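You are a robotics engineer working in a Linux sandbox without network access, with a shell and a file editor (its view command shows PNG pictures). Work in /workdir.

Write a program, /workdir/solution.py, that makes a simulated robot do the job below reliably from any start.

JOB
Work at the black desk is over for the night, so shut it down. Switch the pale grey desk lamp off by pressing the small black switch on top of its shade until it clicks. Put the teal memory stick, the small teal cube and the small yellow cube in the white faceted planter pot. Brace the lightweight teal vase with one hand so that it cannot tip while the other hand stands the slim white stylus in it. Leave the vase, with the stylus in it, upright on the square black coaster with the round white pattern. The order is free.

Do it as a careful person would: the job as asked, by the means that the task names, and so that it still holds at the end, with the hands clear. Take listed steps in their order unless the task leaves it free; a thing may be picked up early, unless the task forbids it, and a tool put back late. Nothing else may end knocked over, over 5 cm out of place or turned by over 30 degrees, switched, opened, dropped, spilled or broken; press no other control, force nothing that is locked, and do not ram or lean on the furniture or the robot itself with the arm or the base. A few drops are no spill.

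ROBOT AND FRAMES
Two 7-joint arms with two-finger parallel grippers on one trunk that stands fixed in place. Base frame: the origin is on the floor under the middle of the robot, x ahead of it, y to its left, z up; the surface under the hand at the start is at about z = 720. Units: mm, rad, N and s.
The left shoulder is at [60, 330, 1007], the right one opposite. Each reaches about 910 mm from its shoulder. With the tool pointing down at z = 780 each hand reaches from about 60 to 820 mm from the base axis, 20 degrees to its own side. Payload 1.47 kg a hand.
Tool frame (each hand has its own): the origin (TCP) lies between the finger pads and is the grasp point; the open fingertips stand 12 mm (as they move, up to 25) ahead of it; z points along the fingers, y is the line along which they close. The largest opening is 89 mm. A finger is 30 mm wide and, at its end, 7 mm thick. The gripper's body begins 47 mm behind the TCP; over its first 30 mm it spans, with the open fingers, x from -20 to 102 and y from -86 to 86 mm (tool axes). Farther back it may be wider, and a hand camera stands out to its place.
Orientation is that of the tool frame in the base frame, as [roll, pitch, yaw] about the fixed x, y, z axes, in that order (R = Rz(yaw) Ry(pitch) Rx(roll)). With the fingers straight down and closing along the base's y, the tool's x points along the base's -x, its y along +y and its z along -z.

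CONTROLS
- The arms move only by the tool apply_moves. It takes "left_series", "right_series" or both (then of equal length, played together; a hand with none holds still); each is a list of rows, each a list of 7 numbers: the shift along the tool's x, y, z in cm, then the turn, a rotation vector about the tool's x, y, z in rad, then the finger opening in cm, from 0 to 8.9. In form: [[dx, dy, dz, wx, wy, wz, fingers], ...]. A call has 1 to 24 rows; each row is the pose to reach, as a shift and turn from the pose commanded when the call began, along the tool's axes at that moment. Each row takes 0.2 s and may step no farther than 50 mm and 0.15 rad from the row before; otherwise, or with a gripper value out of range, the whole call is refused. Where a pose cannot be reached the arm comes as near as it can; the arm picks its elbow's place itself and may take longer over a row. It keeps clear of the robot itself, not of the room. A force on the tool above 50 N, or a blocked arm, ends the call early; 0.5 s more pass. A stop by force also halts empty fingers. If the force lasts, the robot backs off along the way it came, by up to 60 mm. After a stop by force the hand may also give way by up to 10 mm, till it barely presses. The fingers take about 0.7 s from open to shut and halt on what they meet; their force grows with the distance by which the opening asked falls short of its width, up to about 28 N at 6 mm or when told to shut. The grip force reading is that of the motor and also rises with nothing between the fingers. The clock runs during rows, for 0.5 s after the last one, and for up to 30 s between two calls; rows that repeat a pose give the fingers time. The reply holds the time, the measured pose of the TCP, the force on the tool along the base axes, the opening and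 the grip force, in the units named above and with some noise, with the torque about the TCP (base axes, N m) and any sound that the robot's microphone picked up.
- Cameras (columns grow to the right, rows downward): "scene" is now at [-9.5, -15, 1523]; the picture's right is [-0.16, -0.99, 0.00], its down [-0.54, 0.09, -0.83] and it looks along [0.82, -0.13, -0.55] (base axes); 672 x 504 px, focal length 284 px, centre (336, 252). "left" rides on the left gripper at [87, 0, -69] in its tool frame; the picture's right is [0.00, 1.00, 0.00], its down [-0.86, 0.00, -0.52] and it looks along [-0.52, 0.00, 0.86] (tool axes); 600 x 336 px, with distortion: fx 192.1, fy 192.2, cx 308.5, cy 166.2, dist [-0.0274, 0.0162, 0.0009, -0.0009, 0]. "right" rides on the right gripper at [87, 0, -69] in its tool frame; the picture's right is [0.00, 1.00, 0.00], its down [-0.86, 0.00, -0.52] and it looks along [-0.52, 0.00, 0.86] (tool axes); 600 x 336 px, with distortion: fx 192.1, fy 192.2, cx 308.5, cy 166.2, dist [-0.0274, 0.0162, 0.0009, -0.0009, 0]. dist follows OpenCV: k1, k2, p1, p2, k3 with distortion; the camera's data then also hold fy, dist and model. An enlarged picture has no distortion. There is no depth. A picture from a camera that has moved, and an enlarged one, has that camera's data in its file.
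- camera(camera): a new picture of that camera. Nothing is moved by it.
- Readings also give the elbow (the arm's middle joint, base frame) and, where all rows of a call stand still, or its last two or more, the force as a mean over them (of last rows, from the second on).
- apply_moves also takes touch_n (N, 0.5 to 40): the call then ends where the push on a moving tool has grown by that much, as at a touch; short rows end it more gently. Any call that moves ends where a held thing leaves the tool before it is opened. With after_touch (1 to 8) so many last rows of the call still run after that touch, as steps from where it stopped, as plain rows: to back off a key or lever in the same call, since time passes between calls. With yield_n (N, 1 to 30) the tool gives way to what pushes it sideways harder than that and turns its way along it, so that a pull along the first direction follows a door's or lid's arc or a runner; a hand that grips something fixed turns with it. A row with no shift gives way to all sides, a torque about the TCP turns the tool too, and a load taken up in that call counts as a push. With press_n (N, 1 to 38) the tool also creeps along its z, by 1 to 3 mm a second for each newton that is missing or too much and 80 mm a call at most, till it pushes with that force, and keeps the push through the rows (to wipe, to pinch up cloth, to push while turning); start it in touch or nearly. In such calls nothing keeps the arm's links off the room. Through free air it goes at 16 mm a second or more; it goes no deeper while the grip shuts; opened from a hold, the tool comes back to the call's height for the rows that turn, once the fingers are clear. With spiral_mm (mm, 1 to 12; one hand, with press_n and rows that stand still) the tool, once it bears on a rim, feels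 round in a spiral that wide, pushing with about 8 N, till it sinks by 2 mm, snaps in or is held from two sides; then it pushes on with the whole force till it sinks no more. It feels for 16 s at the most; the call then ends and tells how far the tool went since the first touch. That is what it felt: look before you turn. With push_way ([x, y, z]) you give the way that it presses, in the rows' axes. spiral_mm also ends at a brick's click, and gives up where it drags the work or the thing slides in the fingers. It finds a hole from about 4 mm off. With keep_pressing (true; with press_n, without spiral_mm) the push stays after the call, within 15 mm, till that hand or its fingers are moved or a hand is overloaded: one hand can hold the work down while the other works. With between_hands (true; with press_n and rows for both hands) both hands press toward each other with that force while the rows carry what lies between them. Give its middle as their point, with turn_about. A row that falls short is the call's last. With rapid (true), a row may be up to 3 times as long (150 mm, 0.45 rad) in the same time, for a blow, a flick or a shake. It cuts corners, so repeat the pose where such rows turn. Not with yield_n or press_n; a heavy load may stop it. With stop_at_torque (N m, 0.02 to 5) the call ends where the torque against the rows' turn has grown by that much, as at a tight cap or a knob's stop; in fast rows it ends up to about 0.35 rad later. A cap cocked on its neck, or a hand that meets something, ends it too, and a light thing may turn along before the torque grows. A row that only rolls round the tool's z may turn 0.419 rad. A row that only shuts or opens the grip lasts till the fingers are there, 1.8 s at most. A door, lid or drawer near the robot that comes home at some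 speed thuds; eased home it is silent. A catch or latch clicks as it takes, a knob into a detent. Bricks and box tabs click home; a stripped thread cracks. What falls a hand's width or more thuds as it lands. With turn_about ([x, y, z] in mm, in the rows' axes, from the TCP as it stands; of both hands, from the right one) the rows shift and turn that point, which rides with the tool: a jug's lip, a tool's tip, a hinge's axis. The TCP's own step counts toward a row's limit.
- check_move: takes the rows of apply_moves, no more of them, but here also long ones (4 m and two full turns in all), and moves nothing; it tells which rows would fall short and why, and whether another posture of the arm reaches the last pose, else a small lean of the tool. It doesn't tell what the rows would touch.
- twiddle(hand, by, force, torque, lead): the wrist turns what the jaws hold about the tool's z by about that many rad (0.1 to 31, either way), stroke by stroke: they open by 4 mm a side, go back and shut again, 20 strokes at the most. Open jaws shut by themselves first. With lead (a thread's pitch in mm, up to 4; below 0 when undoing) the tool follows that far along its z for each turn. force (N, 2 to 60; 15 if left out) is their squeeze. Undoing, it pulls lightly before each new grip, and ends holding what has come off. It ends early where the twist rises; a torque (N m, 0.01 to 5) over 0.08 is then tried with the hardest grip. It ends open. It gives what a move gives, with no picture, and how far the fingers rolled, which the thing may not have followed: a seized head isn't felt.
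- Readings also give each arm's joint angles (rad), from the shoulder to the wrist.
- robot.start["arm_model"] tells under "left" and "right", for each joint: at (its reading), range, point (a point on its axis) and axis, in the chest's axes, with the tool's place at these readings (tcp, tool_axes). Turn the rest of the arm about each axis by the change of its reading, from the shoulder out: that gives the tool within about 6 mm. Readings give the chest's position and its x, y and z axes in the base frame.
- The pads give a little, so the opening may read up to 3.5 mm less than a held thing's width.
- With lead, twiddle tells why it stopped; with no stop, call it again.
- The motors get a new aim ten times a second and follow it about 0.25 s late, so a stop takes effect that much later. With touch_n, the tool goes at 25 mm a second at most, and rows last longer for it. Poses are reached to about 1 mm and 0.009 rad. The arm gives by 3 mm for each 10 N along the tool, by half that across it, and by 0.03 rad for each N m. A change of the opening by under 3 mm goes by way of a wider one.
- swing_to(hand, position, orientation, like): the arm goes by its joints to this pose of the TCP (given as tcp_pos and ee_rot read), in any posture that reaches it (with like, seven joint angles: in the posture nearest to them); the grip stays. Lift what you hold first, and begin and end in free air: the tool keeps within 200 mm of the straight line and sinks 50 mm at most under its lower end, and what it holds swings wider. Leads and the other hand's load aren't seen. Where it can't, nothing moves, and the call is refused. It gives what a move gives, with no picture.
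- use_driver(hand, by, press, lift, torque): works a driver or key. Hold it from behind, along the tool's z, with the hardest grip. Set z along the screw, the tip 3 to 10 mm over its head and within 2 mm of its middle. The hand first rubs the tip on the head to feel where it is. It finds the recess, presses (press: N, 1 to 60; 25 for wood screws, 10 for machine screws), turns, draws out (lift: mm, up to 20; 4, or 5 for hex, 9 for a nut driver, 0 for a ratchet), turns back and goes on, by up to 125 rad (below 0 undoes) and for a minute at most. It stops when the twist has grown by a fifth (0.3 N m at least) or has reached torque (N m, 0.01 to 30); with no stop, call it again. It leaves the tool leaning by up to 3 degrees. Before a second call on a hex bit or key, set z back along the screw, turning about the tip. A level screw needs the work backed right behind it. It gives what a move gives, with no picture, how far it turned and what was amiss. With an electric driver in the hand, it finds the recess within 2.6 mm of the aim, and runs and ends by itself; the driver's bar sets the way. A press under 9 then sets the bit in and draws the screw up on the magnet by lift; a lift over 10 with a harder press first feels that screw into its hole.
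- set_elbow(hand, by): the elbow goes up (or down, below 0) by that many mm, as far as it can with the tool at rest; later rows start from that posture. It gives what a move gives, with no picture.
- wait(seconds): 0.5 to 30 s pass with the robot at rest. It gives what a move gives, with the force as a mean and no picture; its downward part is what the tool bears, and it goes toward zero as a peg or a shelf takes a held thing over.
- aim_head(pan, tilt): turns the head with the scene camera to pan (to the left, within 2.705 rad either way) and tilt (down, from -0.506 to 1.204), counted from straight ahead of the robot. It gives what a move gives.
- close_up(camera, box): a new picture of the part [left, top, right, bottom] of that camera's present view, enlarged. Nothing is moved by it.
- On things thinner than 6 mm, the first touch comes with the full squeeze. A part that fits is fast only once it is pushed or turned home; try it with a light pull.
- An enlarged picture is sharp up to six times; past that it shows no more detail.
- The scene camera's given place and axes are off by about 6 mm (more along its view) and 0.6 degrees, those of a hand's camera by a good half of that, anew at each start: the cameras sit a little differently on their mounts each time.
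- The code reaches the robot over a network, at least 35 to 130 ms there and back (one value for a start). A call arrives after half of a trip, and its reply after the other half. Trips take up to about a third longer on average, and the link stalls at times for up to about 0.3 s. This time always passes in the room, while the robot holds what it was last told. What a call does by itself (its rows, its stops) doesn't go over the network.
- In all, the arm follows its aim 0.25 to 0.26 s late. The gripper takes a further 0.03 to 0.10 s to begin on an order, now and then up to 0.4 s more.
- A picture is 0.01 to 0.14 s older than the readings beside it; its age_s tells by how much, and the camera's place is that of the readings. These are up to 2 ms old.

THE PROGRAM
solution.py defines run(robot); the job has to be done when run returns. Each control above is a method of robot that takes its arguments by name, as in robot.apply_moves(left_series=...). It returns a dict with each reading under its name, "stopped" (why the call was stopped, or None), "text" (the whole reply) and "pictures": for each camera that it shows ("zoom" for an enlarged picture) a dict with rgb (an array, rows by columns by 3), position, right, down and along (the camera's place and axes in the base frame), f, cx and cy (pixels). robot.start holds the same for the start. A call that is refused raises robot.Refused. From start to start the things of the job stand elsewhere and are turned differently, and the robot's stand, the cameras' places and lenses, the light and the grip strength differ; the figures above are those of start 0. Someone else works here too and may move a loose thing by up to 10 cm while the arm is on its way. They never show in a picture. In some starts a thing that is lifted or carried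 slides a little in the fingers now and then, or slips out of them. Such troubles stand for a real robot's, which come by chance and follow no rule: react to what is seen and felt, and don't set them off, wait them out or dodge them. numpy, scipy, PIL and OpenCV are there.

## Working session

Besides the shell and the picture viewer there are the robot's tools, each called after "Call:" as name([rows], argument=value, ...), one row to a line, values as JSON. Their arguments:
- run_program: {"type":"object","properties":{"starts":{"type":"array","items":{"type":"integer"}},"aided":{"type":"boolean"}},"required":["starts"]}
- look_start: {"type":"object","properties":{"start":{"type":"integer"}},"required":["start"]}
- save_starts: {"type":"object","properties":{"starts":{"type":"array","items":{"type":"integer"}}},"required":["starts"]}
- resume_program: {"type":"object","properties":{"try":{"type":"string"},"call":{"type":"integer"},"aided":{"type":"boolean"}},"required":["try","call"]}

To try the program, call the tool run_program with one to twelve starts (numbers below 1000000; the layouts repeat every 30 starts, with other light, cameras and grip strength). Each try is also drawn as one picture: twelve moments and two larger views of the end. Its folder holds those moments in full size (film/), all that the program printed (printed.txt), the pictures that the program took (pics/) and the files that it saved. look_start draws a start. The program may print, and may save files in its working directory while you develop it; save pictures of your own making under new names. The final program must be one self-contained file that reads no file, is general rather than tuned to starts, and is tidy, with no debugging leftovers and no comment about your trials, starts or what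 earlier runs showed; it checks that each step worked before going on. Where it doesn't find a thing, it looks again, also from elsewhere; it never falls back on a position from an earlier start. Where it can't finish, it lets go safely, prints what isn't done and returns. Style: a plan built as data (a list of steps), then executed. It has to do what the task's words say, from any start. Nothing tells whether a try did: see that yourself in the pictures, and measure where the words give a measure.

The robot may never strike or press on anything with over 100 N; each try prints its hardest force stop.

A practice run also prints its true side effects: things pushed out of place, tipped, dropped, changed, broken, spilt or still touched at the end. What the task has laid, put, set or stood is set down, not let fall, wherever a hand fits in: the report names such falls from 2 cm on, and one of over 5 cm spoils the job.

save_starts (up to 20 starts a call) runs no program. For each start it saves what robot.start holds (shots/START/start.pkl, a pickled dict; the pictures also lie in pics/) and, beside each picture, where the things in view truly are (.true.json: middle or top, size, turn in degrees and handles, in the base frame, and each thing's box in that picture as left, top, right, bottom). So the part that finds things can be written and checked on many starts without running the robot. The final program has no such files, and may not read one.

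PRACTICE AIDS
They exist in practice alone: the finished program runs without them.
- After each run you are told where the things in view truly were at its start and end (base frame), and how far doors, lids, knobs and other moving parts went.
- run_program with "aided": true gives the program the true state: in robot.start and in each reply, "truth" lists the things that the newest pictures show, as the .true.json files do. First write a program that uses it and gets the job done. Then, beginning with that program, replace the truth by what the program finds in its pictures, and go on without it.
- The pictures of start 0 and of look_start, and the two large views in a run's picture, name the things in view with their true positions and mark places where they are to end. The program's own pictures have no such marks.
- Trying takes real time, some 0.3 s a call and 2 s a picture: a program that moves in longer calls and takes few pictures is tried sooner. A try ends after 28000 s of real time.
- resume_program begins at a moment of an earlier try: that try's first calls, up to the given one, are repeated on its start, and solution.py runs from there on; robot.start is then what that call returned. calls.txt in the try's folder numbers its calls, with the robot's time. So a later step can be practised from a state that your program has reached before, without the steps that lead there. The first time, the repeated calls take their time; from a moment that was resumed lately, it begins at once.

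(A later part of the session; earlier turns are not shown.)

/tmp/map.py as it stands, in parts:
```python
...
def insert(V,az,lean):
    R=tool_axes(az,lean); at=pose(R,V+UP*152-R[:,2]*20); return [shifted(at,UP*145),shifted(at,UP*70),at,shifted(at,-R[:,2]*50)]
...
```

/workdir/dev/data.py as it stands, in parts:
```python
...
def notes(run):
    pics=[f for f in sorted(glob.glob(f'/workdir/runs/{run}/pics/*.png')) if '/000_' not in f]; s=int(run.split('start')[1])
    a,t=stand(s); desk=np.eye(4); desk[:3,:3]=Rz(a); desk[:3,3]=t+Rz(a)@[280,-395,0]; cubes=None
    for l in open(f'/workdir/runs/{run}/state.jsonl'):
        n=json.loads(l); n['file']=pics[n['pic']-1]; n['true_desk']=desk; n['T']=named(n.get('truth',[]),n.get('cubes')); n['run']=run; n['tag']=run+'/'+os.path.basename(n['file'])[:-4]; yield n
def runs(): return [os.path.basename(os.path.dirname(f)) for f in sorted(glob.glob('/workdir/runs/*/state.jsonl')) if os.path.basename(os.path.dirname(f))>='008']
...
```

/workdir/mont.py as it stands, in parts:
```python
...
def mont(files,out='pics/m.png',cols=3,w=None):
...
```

```bash
cd /workdir && cat src/70_plan.py dev/p_log.py dev/p_truth.py dev/fake.py dev/offline.py dev/data.py dev/v5.py dev/util.py
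```

```text
# ---------------------------------------------------------------- the plan

# Each step: its words, the skill and what it is given, and how to tell that the step is done.
Step = namedtuple("Step", "words skill arguments done")
PLAN = [
    Step("switch the lamp off", "switch_lamp_off", (), lambda worker: worker.lamp_off),
    Step("put the teal cube in the planter", "stow", ("teal cube",), lambda worker: "teal cube" in worker.stowed),
    Step("put the yellow cube in the planter", "stow", ("yellow cube",), lambda worker: "yellow cube" in worker.stowed),
    Step("put the memory stick in the planter", "stow", ("memory stick",), lambda worker: "memory stick" in worker.stowed),
    Step("stand the stylus in the braced vase", "stand_stylus", (), lambda worker: "stylus" in worker.stowed),
    Step("leave the vase on the coaster", "put_vase_on_coaster", (), Worker.vase_on_coaster),
]
GOES_AT_A_STEP, ROUNDS = 3, 3


def attempt(action, *arguments):
    """Runs the action, and tells whether it went through."""
    try:
        action(*arguments)
    except Setback as setback:
        print(f"Setback: {setback}.")
        return False
    return True


def regain_footing(worker):
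    """Brings the robot to a safe rest with empty hands; tells whether that worked."""
    return any(attempt(worker.recover) for _ in range(3))


def carry_out(worker, step):
    for _ in range(GOES_AT_A_STEP):
        if step.done(worker):
            return
        if not attempt(getattr(worker, step.skill), *step.arguments):
            regain_footing(worker)


def run(robot):
    worker = Worker(robot)
    if attempt(worker.find_desk):
        for _ in range(ROUNDS):
            for step in PLAN:
                carry_out(worker, step)
            regain_footing(worker)
            if all(step.done(worker) for step in PLAN):
                break
    left_over = [step.words for step in PLAN if not step.done(worker)]
    print("Not done: " + "; ".join(left_over) + "." if left_over else "The desk is shut down.")


# ---- logging (practice only)
import time as _time, json as _json
_call0=Body.call
def _call(self,name,**k):
    t=_time.time(); think=t-getattr(self,'_t',t)
    try: r=_call0(self,name,**k)
    except Setback as e:
        print('   !',e); raise
    self.n=getattr(self,'n',0)+1; self._t=_time.time()
    h=k.get('hand') or ('left' if 'left_series' in k else 'right')
    std=('time','left_','right_','chest','head pan',"right joints allow","left joints allow","stopped in")
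    extra=[l[:100] for l in r['text'].split('\n') if l and not l.startswith(std)]
    if name in('swing_to','apply_moves','wait','set_elbow'):
        print(f"  [{self.n}] t={r.get('time')} ({think:.0f}+{_time.time()-t:.0f}s) {name[:5]} {h[0]}{len(k.get(h+'_series',[]))} {np.round(r[h+'_tcp_pos'],1).tolist()} F={r.get(h+'_mean force',r[h+'_ft_force'])} w={r[h+'_opening']} q={np.round(r[h+'_joint angles'],1).tolist()}", (r['stopped'] or '')[:110], extra or '')
    else:
        self.pic=getattr(self,'pic',0)+bool(r.get('pictures'))
        print(f"  [{self.n}] {name} {k.get('camera','')} pic {self.pic}")
    seen={}
    for t in r.get('truth',[]):
        if t['name'] in ('memory stick','printed planter','printed vase','stylus','coaster','test cube'):
            key=t['name']+('2' if t['name'] in seen else ''); seen[key]=t['centre']
    was=getattr(self,'_was',{})
    if 'test cube2' not in seen: seen.pop('test cube',None)
    held=[x.name for x in getattr(self,'held',{}).values() if x]
    for key,c in seen.items():
        if key in was and math.dist(c,was[key])>2.5 and not any(n.split()[-1] in key for n in held): print('      MOVED',key,was[key],'->',c)
    self._was={**was,**seen}
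    return r
Body.call=_call
def _note(self,*what):
    keep={kk:(v.tolist() if hasattr(v,'tolist') else v) for kk,v in self.readings.items() if kk not in('pictures','arm_model','text')}
    keep.update(what=what,pic=getattr(self,'pic',0),desk=self.desk_frame.tolist(),cubes=getattr(self,'_cubes',None),stowed=sorted(self.stowed),
        things={n:[*t.foot,t.yaw] for n,t in self.things.items()},held={h:x and [x.name,x.frame.tolist()] for h,x in self.held.items()})
    open('state.jsonl','a').write(_json.dumps(keep)+'\n')
Body.note=_note
for _n in ('switch_lamp_off','stow','pick','carry_vase','stand_stylus','lower_stylus','park','put_aside','put_vase_aside','recover','brace_vase'):
    if hasattr(Worker,_n):
        def _w(self,*a,_f=getattr(Worker,_n),_n=_n,**k):
            print('==',_n,*[np.round(x) if isinstance(x,np.ndarray) and x.ndim==1 else x if isinstance(x,str) else '' for x in a]); return _f(self,*a,**k)
        setattr(Worker,_n,_w)

# ---- truth-backed sight (practice only)
import sys as _sys
_TN={'memory stick':'memory stick','printed planter':'planter','printed vase':'vase','stylus':'stylus','coaster':'coaster'}
def _truth(self):
    out={}; cubes=[t for t in self.readings.get('truth',[]) if t['name']=='test cube']
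    for t in self.readings.get('truth',[]):
        if t['name'] in _TN: out[_TN[t['name']]]=t
    if not hasattr(self,'_cubes'):
        v=self.head; y=[]
        for t in cubes:
            u,w=v.pixels(t['centre']).astype(int); c=v.rgb[w-5:w+6,u-5:u+6]; y.append((c[...,0]-c[...,1]).mean())
        self._cubes=['teal cube','yellow cube'] if y[0]<y[1] else ['yellow cube','teal cube']; print('cubes',self._cubes)
    if len(cubes)==2: out.update(zip(self._cubes,cubes))
    self._last={**getattr(self,'_last',{}),**out}
    return self._last
def _thing(self,name):
    t=_truth(self)[name]; return Thing(name,at_height(t['centre'],DESK_Z),radians(t['yaw']))
def _spot(self,hand,name):
    self.call('camera',camera=hand); self.note('spot',hand,name)
    for n in ('vase','planter',name):
        if n in self.things and not (self.held['right'] and self.held['right'].name==n): self.things[n]=_thing(self,n)
    return self.things[name]
def _survey(self):
    pts=carry(self.desk_frame,np.vstack([WORK_AREA,WORK_AREA+UP*60]))
    self.call('close_up',camera='scene',box=self.head.box(pts)); self.note('survey')
    T=_truth(self); self.things={}
    for n in KINDS:
        if n in T:
            home={'stylus':'vase'}.get(n,'planter')
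            if n in PINCHES and apart(T[n]['centre'],T[home]['centre'])<35: self.stowed.add(n)
            else: self.things[n]=_thing(self,n); self.stowed.discard(n)
def _desk(self):
    T={t['name']:t for t in self.readings['truth']}; _truth(self)
    if 'masking tape roll' in T:
        t=T['masking tape roll']; R=about(UP,radians(t['yaw']+90)); self.desk_frame=pose(R,t['centre']-R@[525,-615,1080])@pose(np.eye(3),[280,-395,0])
    else: self.desk_frame=pose(np.eye(3),[280,-595,0])
    print('desk',self.desk_frame[:3,3])
def _sight_switch(self,guess):
    v=View(self.call('camera',camera='right')['pictures'].get('right') or self.robot.start['pictures']['right']); self.note('switch')
    p=carry(self.tool('right'),(87,0,-69)); return [(p,unit(carry(self.desk_frame,SWITCH_PLACE)-p))]
def _glow(self):
    self.call('camera',camera='right'); self.note('glow'); self._g=getattr(self,'_g',1)*0.5; return self._g
def _seen_in(self,name):
    self.call('camera',camera='right'); self.note('inplanter',name); T=_truth(self); print('    ',T[name],T['planter']['centre']); return apart(T[name]['centre'],T['planter']['centre'])<32
def _seen_vase(self,hand):
    self.call('camera',camera=hand); self.note('invase',hand); T=_truth(self); print('    ',T['stylus'],T['vase']); return apart(T['stylus']['centre'],T['vase']['centre'])<20
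def _sight_stylus(self,tip,down):
    self.call('camera',camera='left'); self.note('hanging',tip.tolist(),down.tolist()); T=_truth(self)
    c=carry(np.linalg.inv(self.tool('right')),T['stylus']['centre']); c[1]=0
    grip=tip-down*(STYLUS_HALF+PINCHES['stylus'].aside); d=unit(c-grip); t=c+d*STYLUS_HALF
    print('    ',T['stylus'],'tip',tip.round(1),'->',t.round(1))
    return at_height(T['vase']['centre'],DESK_Z+VASE_HEIGHT),t,d
def _slide(self):
    h=self.held['right']; c=carry(np.linalg.inv(self.tool('right')),_truth(self)[h.name]['centre']); m=carry(h.frame,KINDS[h.name].solids[0].middle)
    print('     in hand',c.round(1),'thought',m.round(1),_truth(self)[h.name]['tilt']); return (c-m)[0] if h.name=='memory stick' else 0.0
Watcher.spot=_spot; Watcher.survey=_survey; Watcher.find_desk=_desk; Watcher.sight_switch=_sight_switch; Watcher.align_desk=lambda s,p:None
Watcher.lamp_glow=_glow; Watcher.seen_in_planter=_seen_in; Watcher.seen_in_vase=_seen_vase; Watcher.sight_stylus=_sight_stylus; Watcher.slide_in_hand=_slide

Watcher.scan=lambda self,hand,names:_survey(self)
"A kinematic stand-in for the robot, to try plans offline."
import os,pickle,json,numpy as np,time
from scipy.spatial.transform import Rotation
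WID={'test cube':21,'memory stick':17,'stylus':8,'printed vase':83}
class Fake:
    class Refused(Exception): pass
    def __init__(s,start,S,verbose=True):
        s.start=pickle.load(open(f'/workdir/shots/{start%30}/start.pkl','rb')); s.S=S; s.v=verbose
        s.arms={h:S['Arm'](h,s.start) for h in ('left','right')}; s.t=0; s.n=0; s.hold={'left':None,'right':None}; s.hook=None; s.swings=0; s.ax={}; s.rng=np.random.default_rng(start); s.trouble=start>=30; s.moves=2; s.slips=1
        s.T=json.load(open(f'/workdir/shots/{start%30}/pics/000_scene.true.json'))['things']
        for c in ('right','left'):
            s.T+=[t for t in json.load(open(f'/workdir/shots/{start%30}/pics/000_{c}.true.json'))['things'] if t['name'] not in [u['name'] for u in s.T]]
        s.start['truth']=json.loads(json.dumps(s.T)); s.r=dict(s.start)
    def _set(s,h,q):
        T=s.arms[h].tool_poses(q[None])[0]
        s.r[h+'_joint angles']=list(q); s.r[h+'_tcp_pos']=list(T[:3,3]); s.r[h+'_ee_rot']=list(Rotation.from_matrix(T[:3,:3]).as_euler('xyz'))
        if s.hold[h]:
            for (t,c),a in zip(s.hold[h],s.ax[h]):
                t['centre']=list(T[:3,:3]@c+T[:3,3]); a=T[:3,:3]@a; t['yaw']=np.degrees(np.arctan2(a[1],a[0]))
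        if s.hook: s.hook(h,q)
    def _rep(s,**k): s.n+=1; return dict(s.r,stopped=None,text='click' if 0 else '',pictures=k.get('p',{}),time=round(s.t,1),truth=json.loads(json.dumps(s.T)))
    def swing_to(s,hand,position,orientation,like):
        d=np.abs(np.array(like)-s.r[hand+'_joint angles']).max(); s.t+=.6+d*1.2; s.swings+=1
        s._set(hand,np.array(like)); return s._rep()
    def apply_moves(s,**k):
        for h in s.arms:
            rows=k.get(h+'_series')
            if not rows: continue
            q=np.array(s.r[h+'_joint angles']);T0=s.arms[h].tool_poses(q[None])[0]; s.t+=.5+.2*len(rows); prev=np.zeros(6)
            for row in rows:
                assert np.linalg.norm(np.array(row[:3])-prev[:3])<=5 and (Rotation.from_rotvec(prev[3:]).inv()*Rotation.from_rotvec(row[3:6])).magnitude()<=.15,'row too long'; prev=np.array(row[:6])
                T=T0@s.S['pose'](Rotation.from_rotvec(row[3:6]).as_matrix(),np.array(row[:3])*10)
                q,ok=s.arms[h].solve(q[None],T,8);q=q[0]
                if not ok[0]: print('  FALLS SHORT',h,np.round(T[:3,3]),q.round(2))
                if not s.hold[h]: s.r[h+'_opening']=row[6]*10
                elif row[6]>0: s.hold[h]=None; s.r[h+'_opening']=row[6]*10
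                s._set(h,q)
            if rows[-1][6]==0 and not s.hold[h] and len(rows)==1:
                c=[(np.linalg.norm((T[:3,3]-t['centre'])[:2])-(60 if t['name']=='stylus' else 0),i) for i,t in enumerate(s.T) if t['name'] in WID and abs(T[2,3]-t['centre'][2])<60]
                c=[(abs(d),i) for d,i in c if abs(d)<20]
                if c:
                    t=s.T[min(c)[1]]; ts=[t]+[u for u in s.T if t['name']=='printed vase' and u['name']=='stylus' and u['centre'][2]>770 and h=='right']
                    s.hold[h]=[(u,T[:3,:3].T@(u['centre']-T[:3,3])) for u in ts]; s.r[h+'_opening']=WID[t['name']]
                    if t['name']=='printed vase': s.r[h+'_opening']=83 if T[2,3]<800 else 68
                    if t['name']=='memory stick' and abs(np.cos(np.radians(t['yaw']))*T[0,1]+np.sin(np.radians(t['yaw']))*T[1,1])>.7: s.r[h+'_opening']=53
                    s.ax[h]=[T[:3,:3].T@[np.cos(np.radians(u['yaw'])),np.sin(np.radians(u['yaw'])),0] for u in ts]
            if s.trouble and len(rows)>8:
                if s.hold[h] and s.slips and s.hold[h][0][0]['name']!='printed vase' and s.rng.random()<.12 and not 'touch_n' in k:
                    t=s.hold[h][0][0]; s.hold[h]=None; s.r[h+'_opening']=0; s.slips-=1; t['centre'][2]=724; s.shove(t,60,'slip'); return dict(s._rep(),stopped='the held thing left the tool')
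                near=[t for t in s.T if t['name'] in (*WID,'coaster','printed planter') and 50<np.linalg.norm(T[:3,3]-t['centre'])<150 and s.loose(t)]
                if near and s.moves and s.rng.random()<.25 and not 'touch_n' in k: s.moves-=1; s.shove(near[s.rng.integers(len(near))],100,'move')
        return s._rep()
    def loose(s,t):
        return all(t is not u for h in s.hold.values() for u,_ in h or []) and all(u is t or np.hypot(*np.subtract(u['centre'],t['centre'])[:2])>25 for u in s.T)
    def shove(s,t,by,what):
        S=s.S; w=s.worker; name={'printed vase':'vase','printed planter':'planter','test cube':'teal cube'}.get(t['name'],t['name']); r={'vase':50,'planter':48,'coaster':60,'stylus':10}.get(name,25)
        others=w.in_room(S['FURNITURE'].values())+[x for u in s.T if u is not t for n in [{'printed vase':'vase','printed planter':'planter','test cube':'teal cube'}.get(u['name'],u['name'])] if n in S['KINDS'] for x in S['Thing'](n,S['at_height'](u['centre'],720),np.radians(u['yaw'])).solids()]
        for _ in range(200):
            c=np.array(t['centre'])+S['heading'](s.rng.uniform(0,7))*s.rng.uniform(.4,1)*by; P=np.array([S['at_height'](c,725)+k*S['heading'](np.radians(t['yaw']))*(name=='stylus') for k in (-83,-40,0,40,83)])
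            L=S['carry'](np.linalg.inv(w.desk_frame),P)
            if S['gap_to'](others,P).min()>r+8 and L[:,:2].min()>r*.7 and L[:,0].max()<430 and L[:,1].max()<500:
                print(what,name,np.round(t['centre'][:2]),np.round(c[:2])); t['centre']=list(c); return
    def camera(s,camera): return s._rep(p={camera:s.start['pictures'][camera]})
    def __getattr__(s,n):
        return lambda **k: s._rep()
def load():
    S={}; exec(compile(open(os.environ.get('SOL','/workdir/solution.py')).read(),'solution.py','exec'),S); return S
import sys,io,os,time,contextlib,traceback; sys.path.insert(0,'/workdir/dev'); os.chdir('/tmp')
from fake import *
S=load(); Body=S['Body']
def one(s,verbose):
    S['RANDOM']=np.random.default_rng(s); f=Fake(s,S); W=[]; init=S['Watcher'].__init__
    def i2(self,r): init(self,r); W.append(self); f.worker=self
    S['Watcher'].__init__=i2; low={}; stage=['']
    def hook(h,q):
        w=W[0]; old=w.readings; w.readings={**old,**f.r}
        sp=w.space(h,max(f.r[h+'_opening'],1),without=list(w.things)+['lamp cap','vase']); sp.load=None; soft=sp.soft; sp.soft=[]
        g=sp.clearance(q[None],True)[0]; m,r=w.arms[h].balls(q[None],f.r[h+'_opening']); lead=(S['gap_to'](soft,m)-r).min(); w.readings=old
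        if g<8: print('   TIGHT',h,round(g),np.round(f.r[h+'_tcp_pos']))
        low['gap']=min(low.get('gap',99),g); low['lead']=min(low.get('lead',99),lead); low['strain']=max(low.get('strain',0),sp.strain(q[None])[0])
    f.hook=hook; out=io.StringIO(); t=time.time(); res='ok'
    try:
        with contextlib.redirect_stdout(sys.stdout if verbose else out): S['run'](f)
    except Exception as e:
        res=repr(e)+' '+' '.join(x.name for x in traceback.extract_tb(e.__traceback__)[1:] if x.name!='_w')
        if verbose: traceback.print_exc()
    S['Watcher'].__init__=init; o=out.getvalue()
    print(s,res,'sim %.0f cpu %.0f calls %d swings %d'%(f.t,time.time()-t,f.n,f.swings),{k:round(float(v),1) for k,v in low.items()},'short',o.count('FALLS'),[l[14:] for l in o.split('\n') if l.startswith(('== carry','== put_'))][:-1],[l for l in o.split('\n') if l and l[0] not in ' =' and not l.startswith(('desk','cubes','The desk'))],flush=True)
    open(f'/tmp/off{s}.txt','w').write(o)
a=sys.argv[1:]; v='-v' in a
for s in [int(x) for x in a if x!='-v']: one(s,v)
"the saved pictures with truth"
import sys,os,glob,time; sys.path.insert(0,'/workdir/dev')
from util import *
def load_src(upto='99'):
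    S={}; exec(compile(''.join(open(f).read() for f in sorted(glob.glob('/workdir/src/*.py')) if os.path.basename(f)[:2]<=upto),'src','exec'),S); return S
TN={'memory stick':'memory stick','printed planter':'planter','printed vase':'vase','stylus':'stylus','coaster':'coaster'}
def named(truth,cubes):
    out={TN[t['name']]:t for t in truth if t['name'] in TN}; c=[t for t in truth if t['name']=='test cube']
    if len(c)==2 and cubes: out.update(zip(cubes,c))
    return out
def notes(run):
    pics=[f for f in sorted(glob.glob(f'/workdir/runs/{run}/pics/*.png')) if '/000_' not in f]; s=int(run.split('start')[1])
    a,t=stand(s); desk=np.eye(4); desk[:3,:3]=Rz(a); desk[:3,3]=t+Rz(a)@[280,-395,0]; cubes=None
    for l in open(f'/workdir/runs/{run}/state.jsonl'):
        n=json.loads(l); n['file']=pics[n['pic']-1]; n['true_desk']=desk; n['T']=named(n.get('truth',[]),n.get('cubes')); n['run']=run; n['tag']=run+'/'+os.path.basename(n['file'])[:-4]; yield n
def runs(): return [os.path.basename(os.path.dirname(f)) for f in sorted(glob.glob('/workdir/runs/*/state.jsonl')) if os.path.basename(os.path.dirname(f))>='008']
def draw(S,view,marks,frame,im,col=(255,0,255),k=1):
    for m in marks:
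        on,_=S['outlines'](view.pixels(S['carry'](frame,m.corners))[None],48)
        for p in on[0]: cv2.circle(im,tuple(np.clip((p+.5)*k-.5,-999,9999).round().astype(int)),0 if k<3 else 1,col,-1)
from data import *
S=load_src('45'); globals().update(S)
def tool_of(r,h): return pose(Rotation.from_euler('xyz',r[h+'_ee_rot']).as_matrix(),r[h+'_tcp_pos'])
D=[]
for s in range(30):
    st=pickle.load(open(f'/workdir/shots/{s}/start.pkl','rb'))
    for h in('right','left'): D.append((f'{s}{h[0]}',View(st['pictures'][h]),tool_of(st,h),st[h+'_opening']))
def make(p):
    P=np.vstack([corners((-p[0],p[0]),(44.5+p[1],),(p[2],p[3])),corners((-p[4],p[4]),(44.5+p[5],),(p[6],)),corners((-p[4],p[4]),(44.5+p[7],),(p[8],))])
    return [Mark('hole','light',P*(1,k,1)) for k in(1,-1)]
def fr(T): return lambda s: np.array([shifted(T,T[:3,:3]@x) for x in s])
def cal(v,T,p,g=None): return settle(v,make(p),fr(T),g or [(0,0,0)],(1,1,1),2 if g else 6)
if __name__=='__main__':
  p=np.array([11,0,12,-25,11,7,12,9,-25.])
  Q=[cal(v,T,p) for _,v,T,_ in D]
  for rnd in range(3):
    O=np.array([q[1] for q in Q]); sc0=np.array([q[0] for q in Q]); print(p.round(1),'score',sc0.mean().round(3),sc0.min().round(2),'mean',O.mean(0).round(2),'std',O.std(0).round(2))
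    O=O-O.mean(0)*(1,0,1)
    def sc(p): return np.mean([match(v,make(p),fr(T)(o[None]))[0] for (_,v,T,_),o in zip(D,O)])
    cur=sc(p)
    for k in list(range(len(p)))*2:
        for s in (2,-2,1,-1,.4,-.4):
            x=p.copy(); x[k]+=s; f=sc(x)
            if f>cur+1e-4: p,cur=x,f
    Q=[cal(v,T,p) for _,v,T,_ in D]
  O=np.array([q[1] for q in Q]); print(p.round(1),O.mean(0).round(2),O.std(0).round(2)); print(' '.join(f"{d[0]}:{q[0]:.2f}{q[1].round(1).tolist()}" for d,q in zip(D,Q)))
  for run in runs():
    for h in('right','left'):
        pic=loadpic(f'/workdir/runs/{run}/pics/000_{h}.png'); v=View(pic); A=np.array([[0,1,0],[-.86,0,-.52],[-.52,0,.86]]); R=Rotation.from_matrix(v.axes.T@A).as_matrix()
        st=pickle.load(open(f"/workdir/shots/{int(run.split('start')[1])%30}/start.pkl",'rb')); R=tool_of(st,h)[:3,:3]
        s,o=cal(v,pose(R,v.position-R@(87,0,-69)),p); print(run,h,round(s,2),o.round(1))
import json,pickle,numpy as np,cv2
from PIL import Image
def loadpic(path):
    p=json.load(open(path[:-4]+'.json')); p['rgb']=np.array(Image.open(path).convert('RGB'))
    for k in ('position','right','down','along','dist'):
        if k in p: p[k]=np.array(p[k],float)
    return p
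def proj(p,X):
    X=np.asarray(X,float)-p['position']
    z=X@p['along']; x=X@p['right']/z; y=X@p['down']/z
    if p.get('dist') is not None:
        k1,k2,p1,p2,k3=p['dist']; r2=x*x+y*y; g=1+k1*r2+k2*r2*r2
        x,y=x*g+2*p1*x*y+p2*(r2+2*x*x),y*g+p1*(r2+2*y*y)+2*p2*x*y
    return np.stack([p['cx']+p['f']*x,p['cy']+p.get('fy',p['f'])*y],-1)
def ray(p,u,v):
    x=(u-p['cx'])/p['f'];y=(v-p['cy'])/p.get('fy',p['f'])
    if p.get('dist') is not None:
        x,y=cv2.undistortPoints(np.array([[[x,y]]],float),np.eye(3),p['dist'])[0,0]
    d=p['along']+x*p['right']+y*p['down']; return d/np.linalg.norm(d)
def onz(p,u,v,z):
    d=ray(p,u,v); return p['position']+d*(z-p['position'][2])/d[2]
def stand(s):
    "room->base rotation and shift"
    s%=30
    if s==14: return 0.,np.array([0,-200.,0])
    T=[t for c in ('scene','right','left') for t in json.load(open(f'/workdir/shots/{s}/pics/000_{c}.true.json'))['things'] if t['name']=='masking tape roll'][0]
    a=np.radians(T['yaw']+90)
    return a,np.array(T['centre'])-Rz(a)@[525,-615,1080]
def Rz(a): return np.array([[np.cos(a),-np.sin(a),0],[np.sin(a),np.cos(a),0],[0,0,1]])
def inroom(p,s):
    a,t=stand(s); R=Rz(a).T; q=dict(p); q['position']=R@(p['position']-t)
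    for k in ('right','down','along'): q[k]=R@p[k]
    return q
def ortho(p,z,x0,x1,y0,y1,res=1.,grid=100):
    X,Y=np.meshgrid(np.arange(x1,x0,-res),np.arange(y1,y0,-res),indexing='ij')
    uv=proj(p,np.stack([X,Y,X*0+z],-1)).astype(np.float32)
    im=cv2.remap(p['rgb'],uv[...,0]-.5,uv[...,1]-.5,cv2.INTER_CUBIC)
    if grid:
        for x in range(int(np.ceil(x0/grid))*grid,x1,grid):
            r=int((x1-x)/res); cv2.line(im,(0,r),(im.shape[1],r),(255,255,0),1); cv2.putText(im,str(x),(2,r-2),0,.4,(255,255,0))
        for y in range(int(np.ceil(y0/grid))*grid,y1,grid):
            c=int((y1-y)/res); cv2.line(im,(c,0),(c,im.shape[0]),(255,255,0),1); cv2.putText(im,str(y),(c+2,12),0,.4,(255,255,0))
    return im
def tri(rays):
    A=np.zeros((3,3));b=np.zeros(3)
    for o,d in rays:
        M=np.eye(3)-np.outer(d,d);A+=M;b+=M@o
    X=np.linalg.solve(A,b)
    return X,[np.linalg.norm(np.cross(X-o,d)) for o,d in rays]
```

```bash
cd /workdir && ls runs && cat mont.py dev/v1.py dev/v3.py && python3 - <<'E'
import sys; sys.path.insert(0,'dev')
from data import *
for r in runs():
    print(r,[(n['pic'],*[w for w in n['what'] if isinstance(w,str)]) for n in notes(r)])
E
```

```text
003_start0
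004_start0
005_start0
006_start0
007_start0
008_start0
009_start0
010_start31
010_start47
010_start59
import sys
from PIL import Image, ImageDraw
def mont(files,out='pics/m.png',cols=3,w=None):
    ims=[Image.open(f).convert('RGB') for f in files]
    if w: ims=[i.resize((w,int(i.height*w/i.width)),Image.LANCZOS) for i in ims]
    W=max(i.width for i in ims);H=max(i.height for i in ims)
    cols=min(cols,len(ims))
    M=Image.new('RGB',(W*cols,H*((len(ims)+cols-1)//cols)))
    for k,(i,f) in enumerate(zip(ims,files)):
        ImageDraw.Draw(i).text((3,3),f.split('/')[-1],fill=(255,0,255))
        M.paste(i,(W*(k%cols),H*(k//cols)))
    M.save(out)
if __name__=='__main__':
    a=sys.argv[1:]; cols=3; w=None
    while a[0].startswith('-'):
        if a[0][1]=='c': cols=int(a[0][2:])
        if a[0][1]=='w': w=int(a[0][2:])
        a=a[1:]
    mont(a,cols=cols,w=w)
from data import *
S=load_src('45'); globals().update(S)
for run in runs():
  for n in notes(run):
    if run=='010_start31' and n['time']>178: break
    if n['what'][0] not in('survey','spot'): continue
    if len(sys.argv)>1 and n['what'][0]=='spot' and n['what'][2] not in sys.argv: continue
    v=View(loadpic(n['file'])); out=[]; t0=time.time()
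    names=(sys.argv[1:] or list(n['T'])) if n['what'][0]=='survey' else [n['what'][2]]
    for name in names:
        t=n['T'].get(name)
        if not t or t['foot_top_z'][0]>724.5 or name!='planter' and apart(t['centre'],n['T']['planter']['centre'])<30: continue
        c=np.array(t['centre'])
        sc,th=find_thing(v,name,c,130,lambda p:np.ones(len(p),bool))
        if th is None: out.append(name+' none'); continue
        e=th.foot-c; per={'planter':2*np.pi/7,'memory stick':np.pi,'stylus':np.pi}.get(name,np.pi/2)
        if n['what'][0]=='spot':
            h=n['what'][1]; R=Rotation.from_euler('xyz',n[h+'_ee_rot']).as_matrix(); y=R[:,1]; e=np.array([e@np.cross(UP,y)*-1,e@y])
        out.append(f"{name.replace('memory ','')[:6]} {sc:.2f} ({e[0]:.1f},{e[1]:.1f},{0 if name=='vase' else np.degrees(wrapped(th.yaw-np.radians(t['yaw']),per)):.0f})")
    print(n['tag'][4:],f'{time.time()-t0:.1f}s',' '.join(out))
"overlay: v3.py name tag..."
from data import *
S=load_src('45'); globals().update(S); name=sys.argv[1]; ims=[]
for run in runs():
  for n in notes(run):
    if not any(a in n['tag'] for a in sys.argv[2:]): continue
    v=View(loadpic(n['file'])); c=np.array(n['T'][name]['centre']); sc,th=find_thing(v,name,c,130,lambda p:np.ones(len(p),bool))
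    k=4; im=cv2.resize(np.clip(v.rgb*1.2,0,255).astype(np.uint8),None,fx=k,fy=k,interpolation=cv2.INTER_CUBIC); draw(S,v,LOOKS[name].guises[0],th.frame,im,k=k)
    u=((v.pixels(c)+.5)*k).astype(int); im=np.pad(im,((300,300),(300,300),(0,0)))[u[1]+50:u[1]+550,u[0]+50:u[0]+550]; cv2.putText(im,f"{n['tag'][4:]} {sc:.2f}",(3,14),0,.5,(255,255,0)); ims.append(im)
ims+=[ims[0]*0]*(-len(ims)%min(3,len(ims)))
Image.fromarray(np.vstack([np.hstack(ims[k:k+3]) for k in range(0,len(ims),3)])).save('/workdir/pics/m.png')
008_start0 [(1, 'switch'), (2, 'switch'), (3, 'glow'), (4, 'glow'), (5, 'survey'), (6, 'spot', 'right', 'teal cube'), (7, 'spot', 'right', 'planter'), (8, 'inplanter', 'teal cube'), (9, 'spot', 'right', 'yellow cube'), (10, 'spot', 'right', 'planter'), (11, 'inplanter', 'yellow cube'), (12, 'spot', 'right', 'memory stick'), (13, 'spot', 'right', 'planter'), (14, 'inplanter', 'memory stick'), (15, 'spot', 'right', 'vase'), (16, 'spot', 'right', 'vase'), (17, 'spot', 'right', 'stylus'), (18, 'spot', 'left', 'vase'), (19, 'hanging'), (20, 'invase', 'left'), (21, 'spot', 'right', 'vase'), (22, 'spot', 'right', 'coaster')]
009_start0 [(1, 'survey')]
010_start31 [(1, 'switch'), (2, 'switch'), (3, 'glow'), (4, 'glow'), (5, 'survey'), (6, 'spot', 'right', 'teal cube'), (7, 'spot', 'right', 'planter'), (8, 'inplanter', 'teal cube'), (9, 'spot', 'right', 'yellow cube'), (10, 'spot', 'right', 'planter'), (11, 'inplanter', 'yellow cube'), (12, 'spot', 'right', 'memory stick'), (13, 'survey'), (14, 'spot', 'right', 'memory stick'), (15, 'survey'), (16, 'spot', 'right', 'memory stick'), (17, 'survey'), (18, 'spot', 'right', 'vase'), (19, 'spot', 'right', 'stylus'), (20, 'survey'), (21, 'spot', 'right', 'stylus'), (22, 'spot', 'left', 'vase'), (23, 'hanging'), (24, 'survey'), (25,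 'spot', 'right', 'stylus'), (26, 'survey'), (27, 'spot', 'right', 'vase'), (28, 'spot', 'right', 'coaster'), (29, 'spot', 'right', 'vase'), (30, 'survey'), (31, 'spot', 'right', 'memory stick'), (32, 'survey'), (33, 'spot', 'right', 'memory stick'), (34, 'survey'), (35, 'spot', 'right', 'memory stick'), (36, 'survey'), (37, 'spot', 'right', 'vase'), (38, 'spot', 'right', 'stylus'), (39, 'survey'), (40, 'spot', 'right', 'vase'), (41, 'spot', 'right', 'stylus'), (42, 'survey'), (43, 'spot', 'right', 'stylus'), (44, 'survey'), (45, 'spot', 'right', 'vase'), (46, 'spot', 'right', 'coaster'), (47, 'spot', 'right', 'vase'), (48, 'survey'), (49, 'spot', 'right', 'memory stick'), (50, 'survey'), (51, 'spot', 'right', 'memory stick'), (52, 'survey'), (53, 'spot', 'right', 'memory stick'), (54, 'survey'), (55, 'spot', 'right', 'vase'), (56, 'spot', 'right', 'stylus'), (57, 'survey'), (58, 'spot', 'right', 'vase'), (59, 'spot', 'right', 'stylus'), (60, 'survey'), (61, 'spot', 'right', 'stylus'), (62, 'survey'), (63, 'spot', 'right', 'vase'), (64, 'spot', 'right', 'coaster'), (65, 'spot', 'right', 'vase'), (66, 'survey')]
010_start47 [(1, 'switch'), (2, 'switch'), (3, 'glow'), (4, 'glow'), (5, 'survey'), (6, 'spot', 'right', 'teal cube'), (7, 'spot', 'right', 'planter'), (8, 'inplanter', 'teal cube'), (9, 'spot', 'right', 'yellow cube'), (10, 'spot', 'right', 'planter'), (11, 'inplanter', 'yellow cube'), (12, 'spot', 'right', 'memory stick'), (13, 'spot', 'right', 'memory stick'), (14, 'spot', 'right', 'planter'), (15, 'inplanter', 'memory stick'), (16, 'spot', 'right', 'vase'), (17, 'spot', 'right', 'stylus'), (18, 'spot', 'left', 'vase'), (19, 'hanging'), (20, 'invase', 'left'), (21, 'spot', 'right', 'vase'), (22, 'spot', 'right', 'coaster'), (23, 'survey'), (24, 'spot', 'right',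 'vase'), (25, 'spot', 'right', 'coaster'), (26, 'spot', 'right', 'vase'), (27, 'survey')]
010_start59 [(1, 'switch'), (2, 'switch'), (3, 'glow'), (4, 'glow'), (5, 'survey'), (6, 'spot', 'right', 'teal cube'), (7, 'spot', 'right', 'planter'), (8, 'inplanter', 'teal cube'), (9, 'spot', 'right', 'yellow cube'), (10, 'spot', 'right', 'planter'), (11, 'inplanter', 'yellow cube'), (12, 'spot', 'right', 'memory stick'), (13, 'spot', 'right', 'planter'), (14, 'inplanter', 'memory stick'), (15, 'spot', 'right', 'vase'), (16, 'spot', 'right', 'stylus'), (17, 'spot', 'left', 'vase'), (18, 'hanging'), (19, 'invase', 'left'), (20, 'spot', 'right', 'vase'), (21, 'survey'), (22, 'spot', 'right', 'vase'), (23, 'spot', 'right', 'coaster'), (24, 'spot', 'right', 'vase'), (25, 'survey')]
```

View /workdir/start0/pics/000_scene.png

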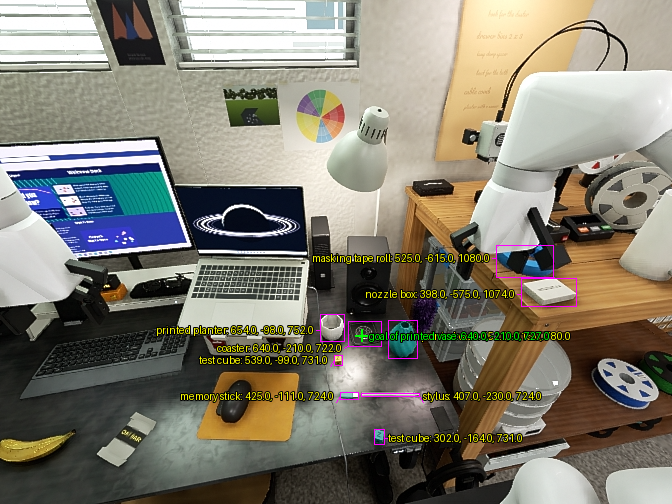

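```bash
cd /workdir && ls runs/010_start47/pics | head -70 | tr '\n' ' '; python3 - <<'E'
import sys; sys.path.insert(0,'dev')
from data import *
sys.path.insert(0,'.')
from mont import mont
F=[n['file'] for r in runs() for n in notes(r) if n['what'][0] in('switch','glow')]
mont(F,'pics/m1.png',cols=4,w=450)
F=[n['file'] for r in runs() for n in notes(r) if n['what'][0] in('inplanter',)]
mont(F,'pics/m2.png',cols=3)
F=[n['file'] for r in runs() for n in notes(r) if n['what'][0] in('hanging','invase') or n['what'][1:2]==['left']]
mont(F,'pics/m3.png',cols=3)
E
```

```text
000_left.json 000_left.png 000_right.json 000_right.png 000_scene.json 000_scene.png 005_right.json 005_right.png 007_right.json 007_right.png 011_right.json 011_right.png 017_right.json 017_right.png 018_zoom.json 018_zoom.png 021_right.json 021_right.png 028_right.json 028_right.png 035_right.json 035_right.png 038_right.json 038_right.png 045_right.json 045_right.png 051_right.json 051_right.png 055_right.json 055_right.png 070_right.json 070_right.png 078_right.json 078_right.png 084_right.json 084_right.png 091_right.json 091_right.png 107_right.json 107_right.png 118_left.json 118_left.png 122_left.json 122_left.png 132_left.json 132_left.png 138_right.json 138_right.png 144_right.json 144_right.png 155_zoom.json 155_zoom.png 158_right.json 158_right.png 164_right.json 164_right.png 171_right.json 171_right.png 177_zoom.json 177_zoom.png 
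```

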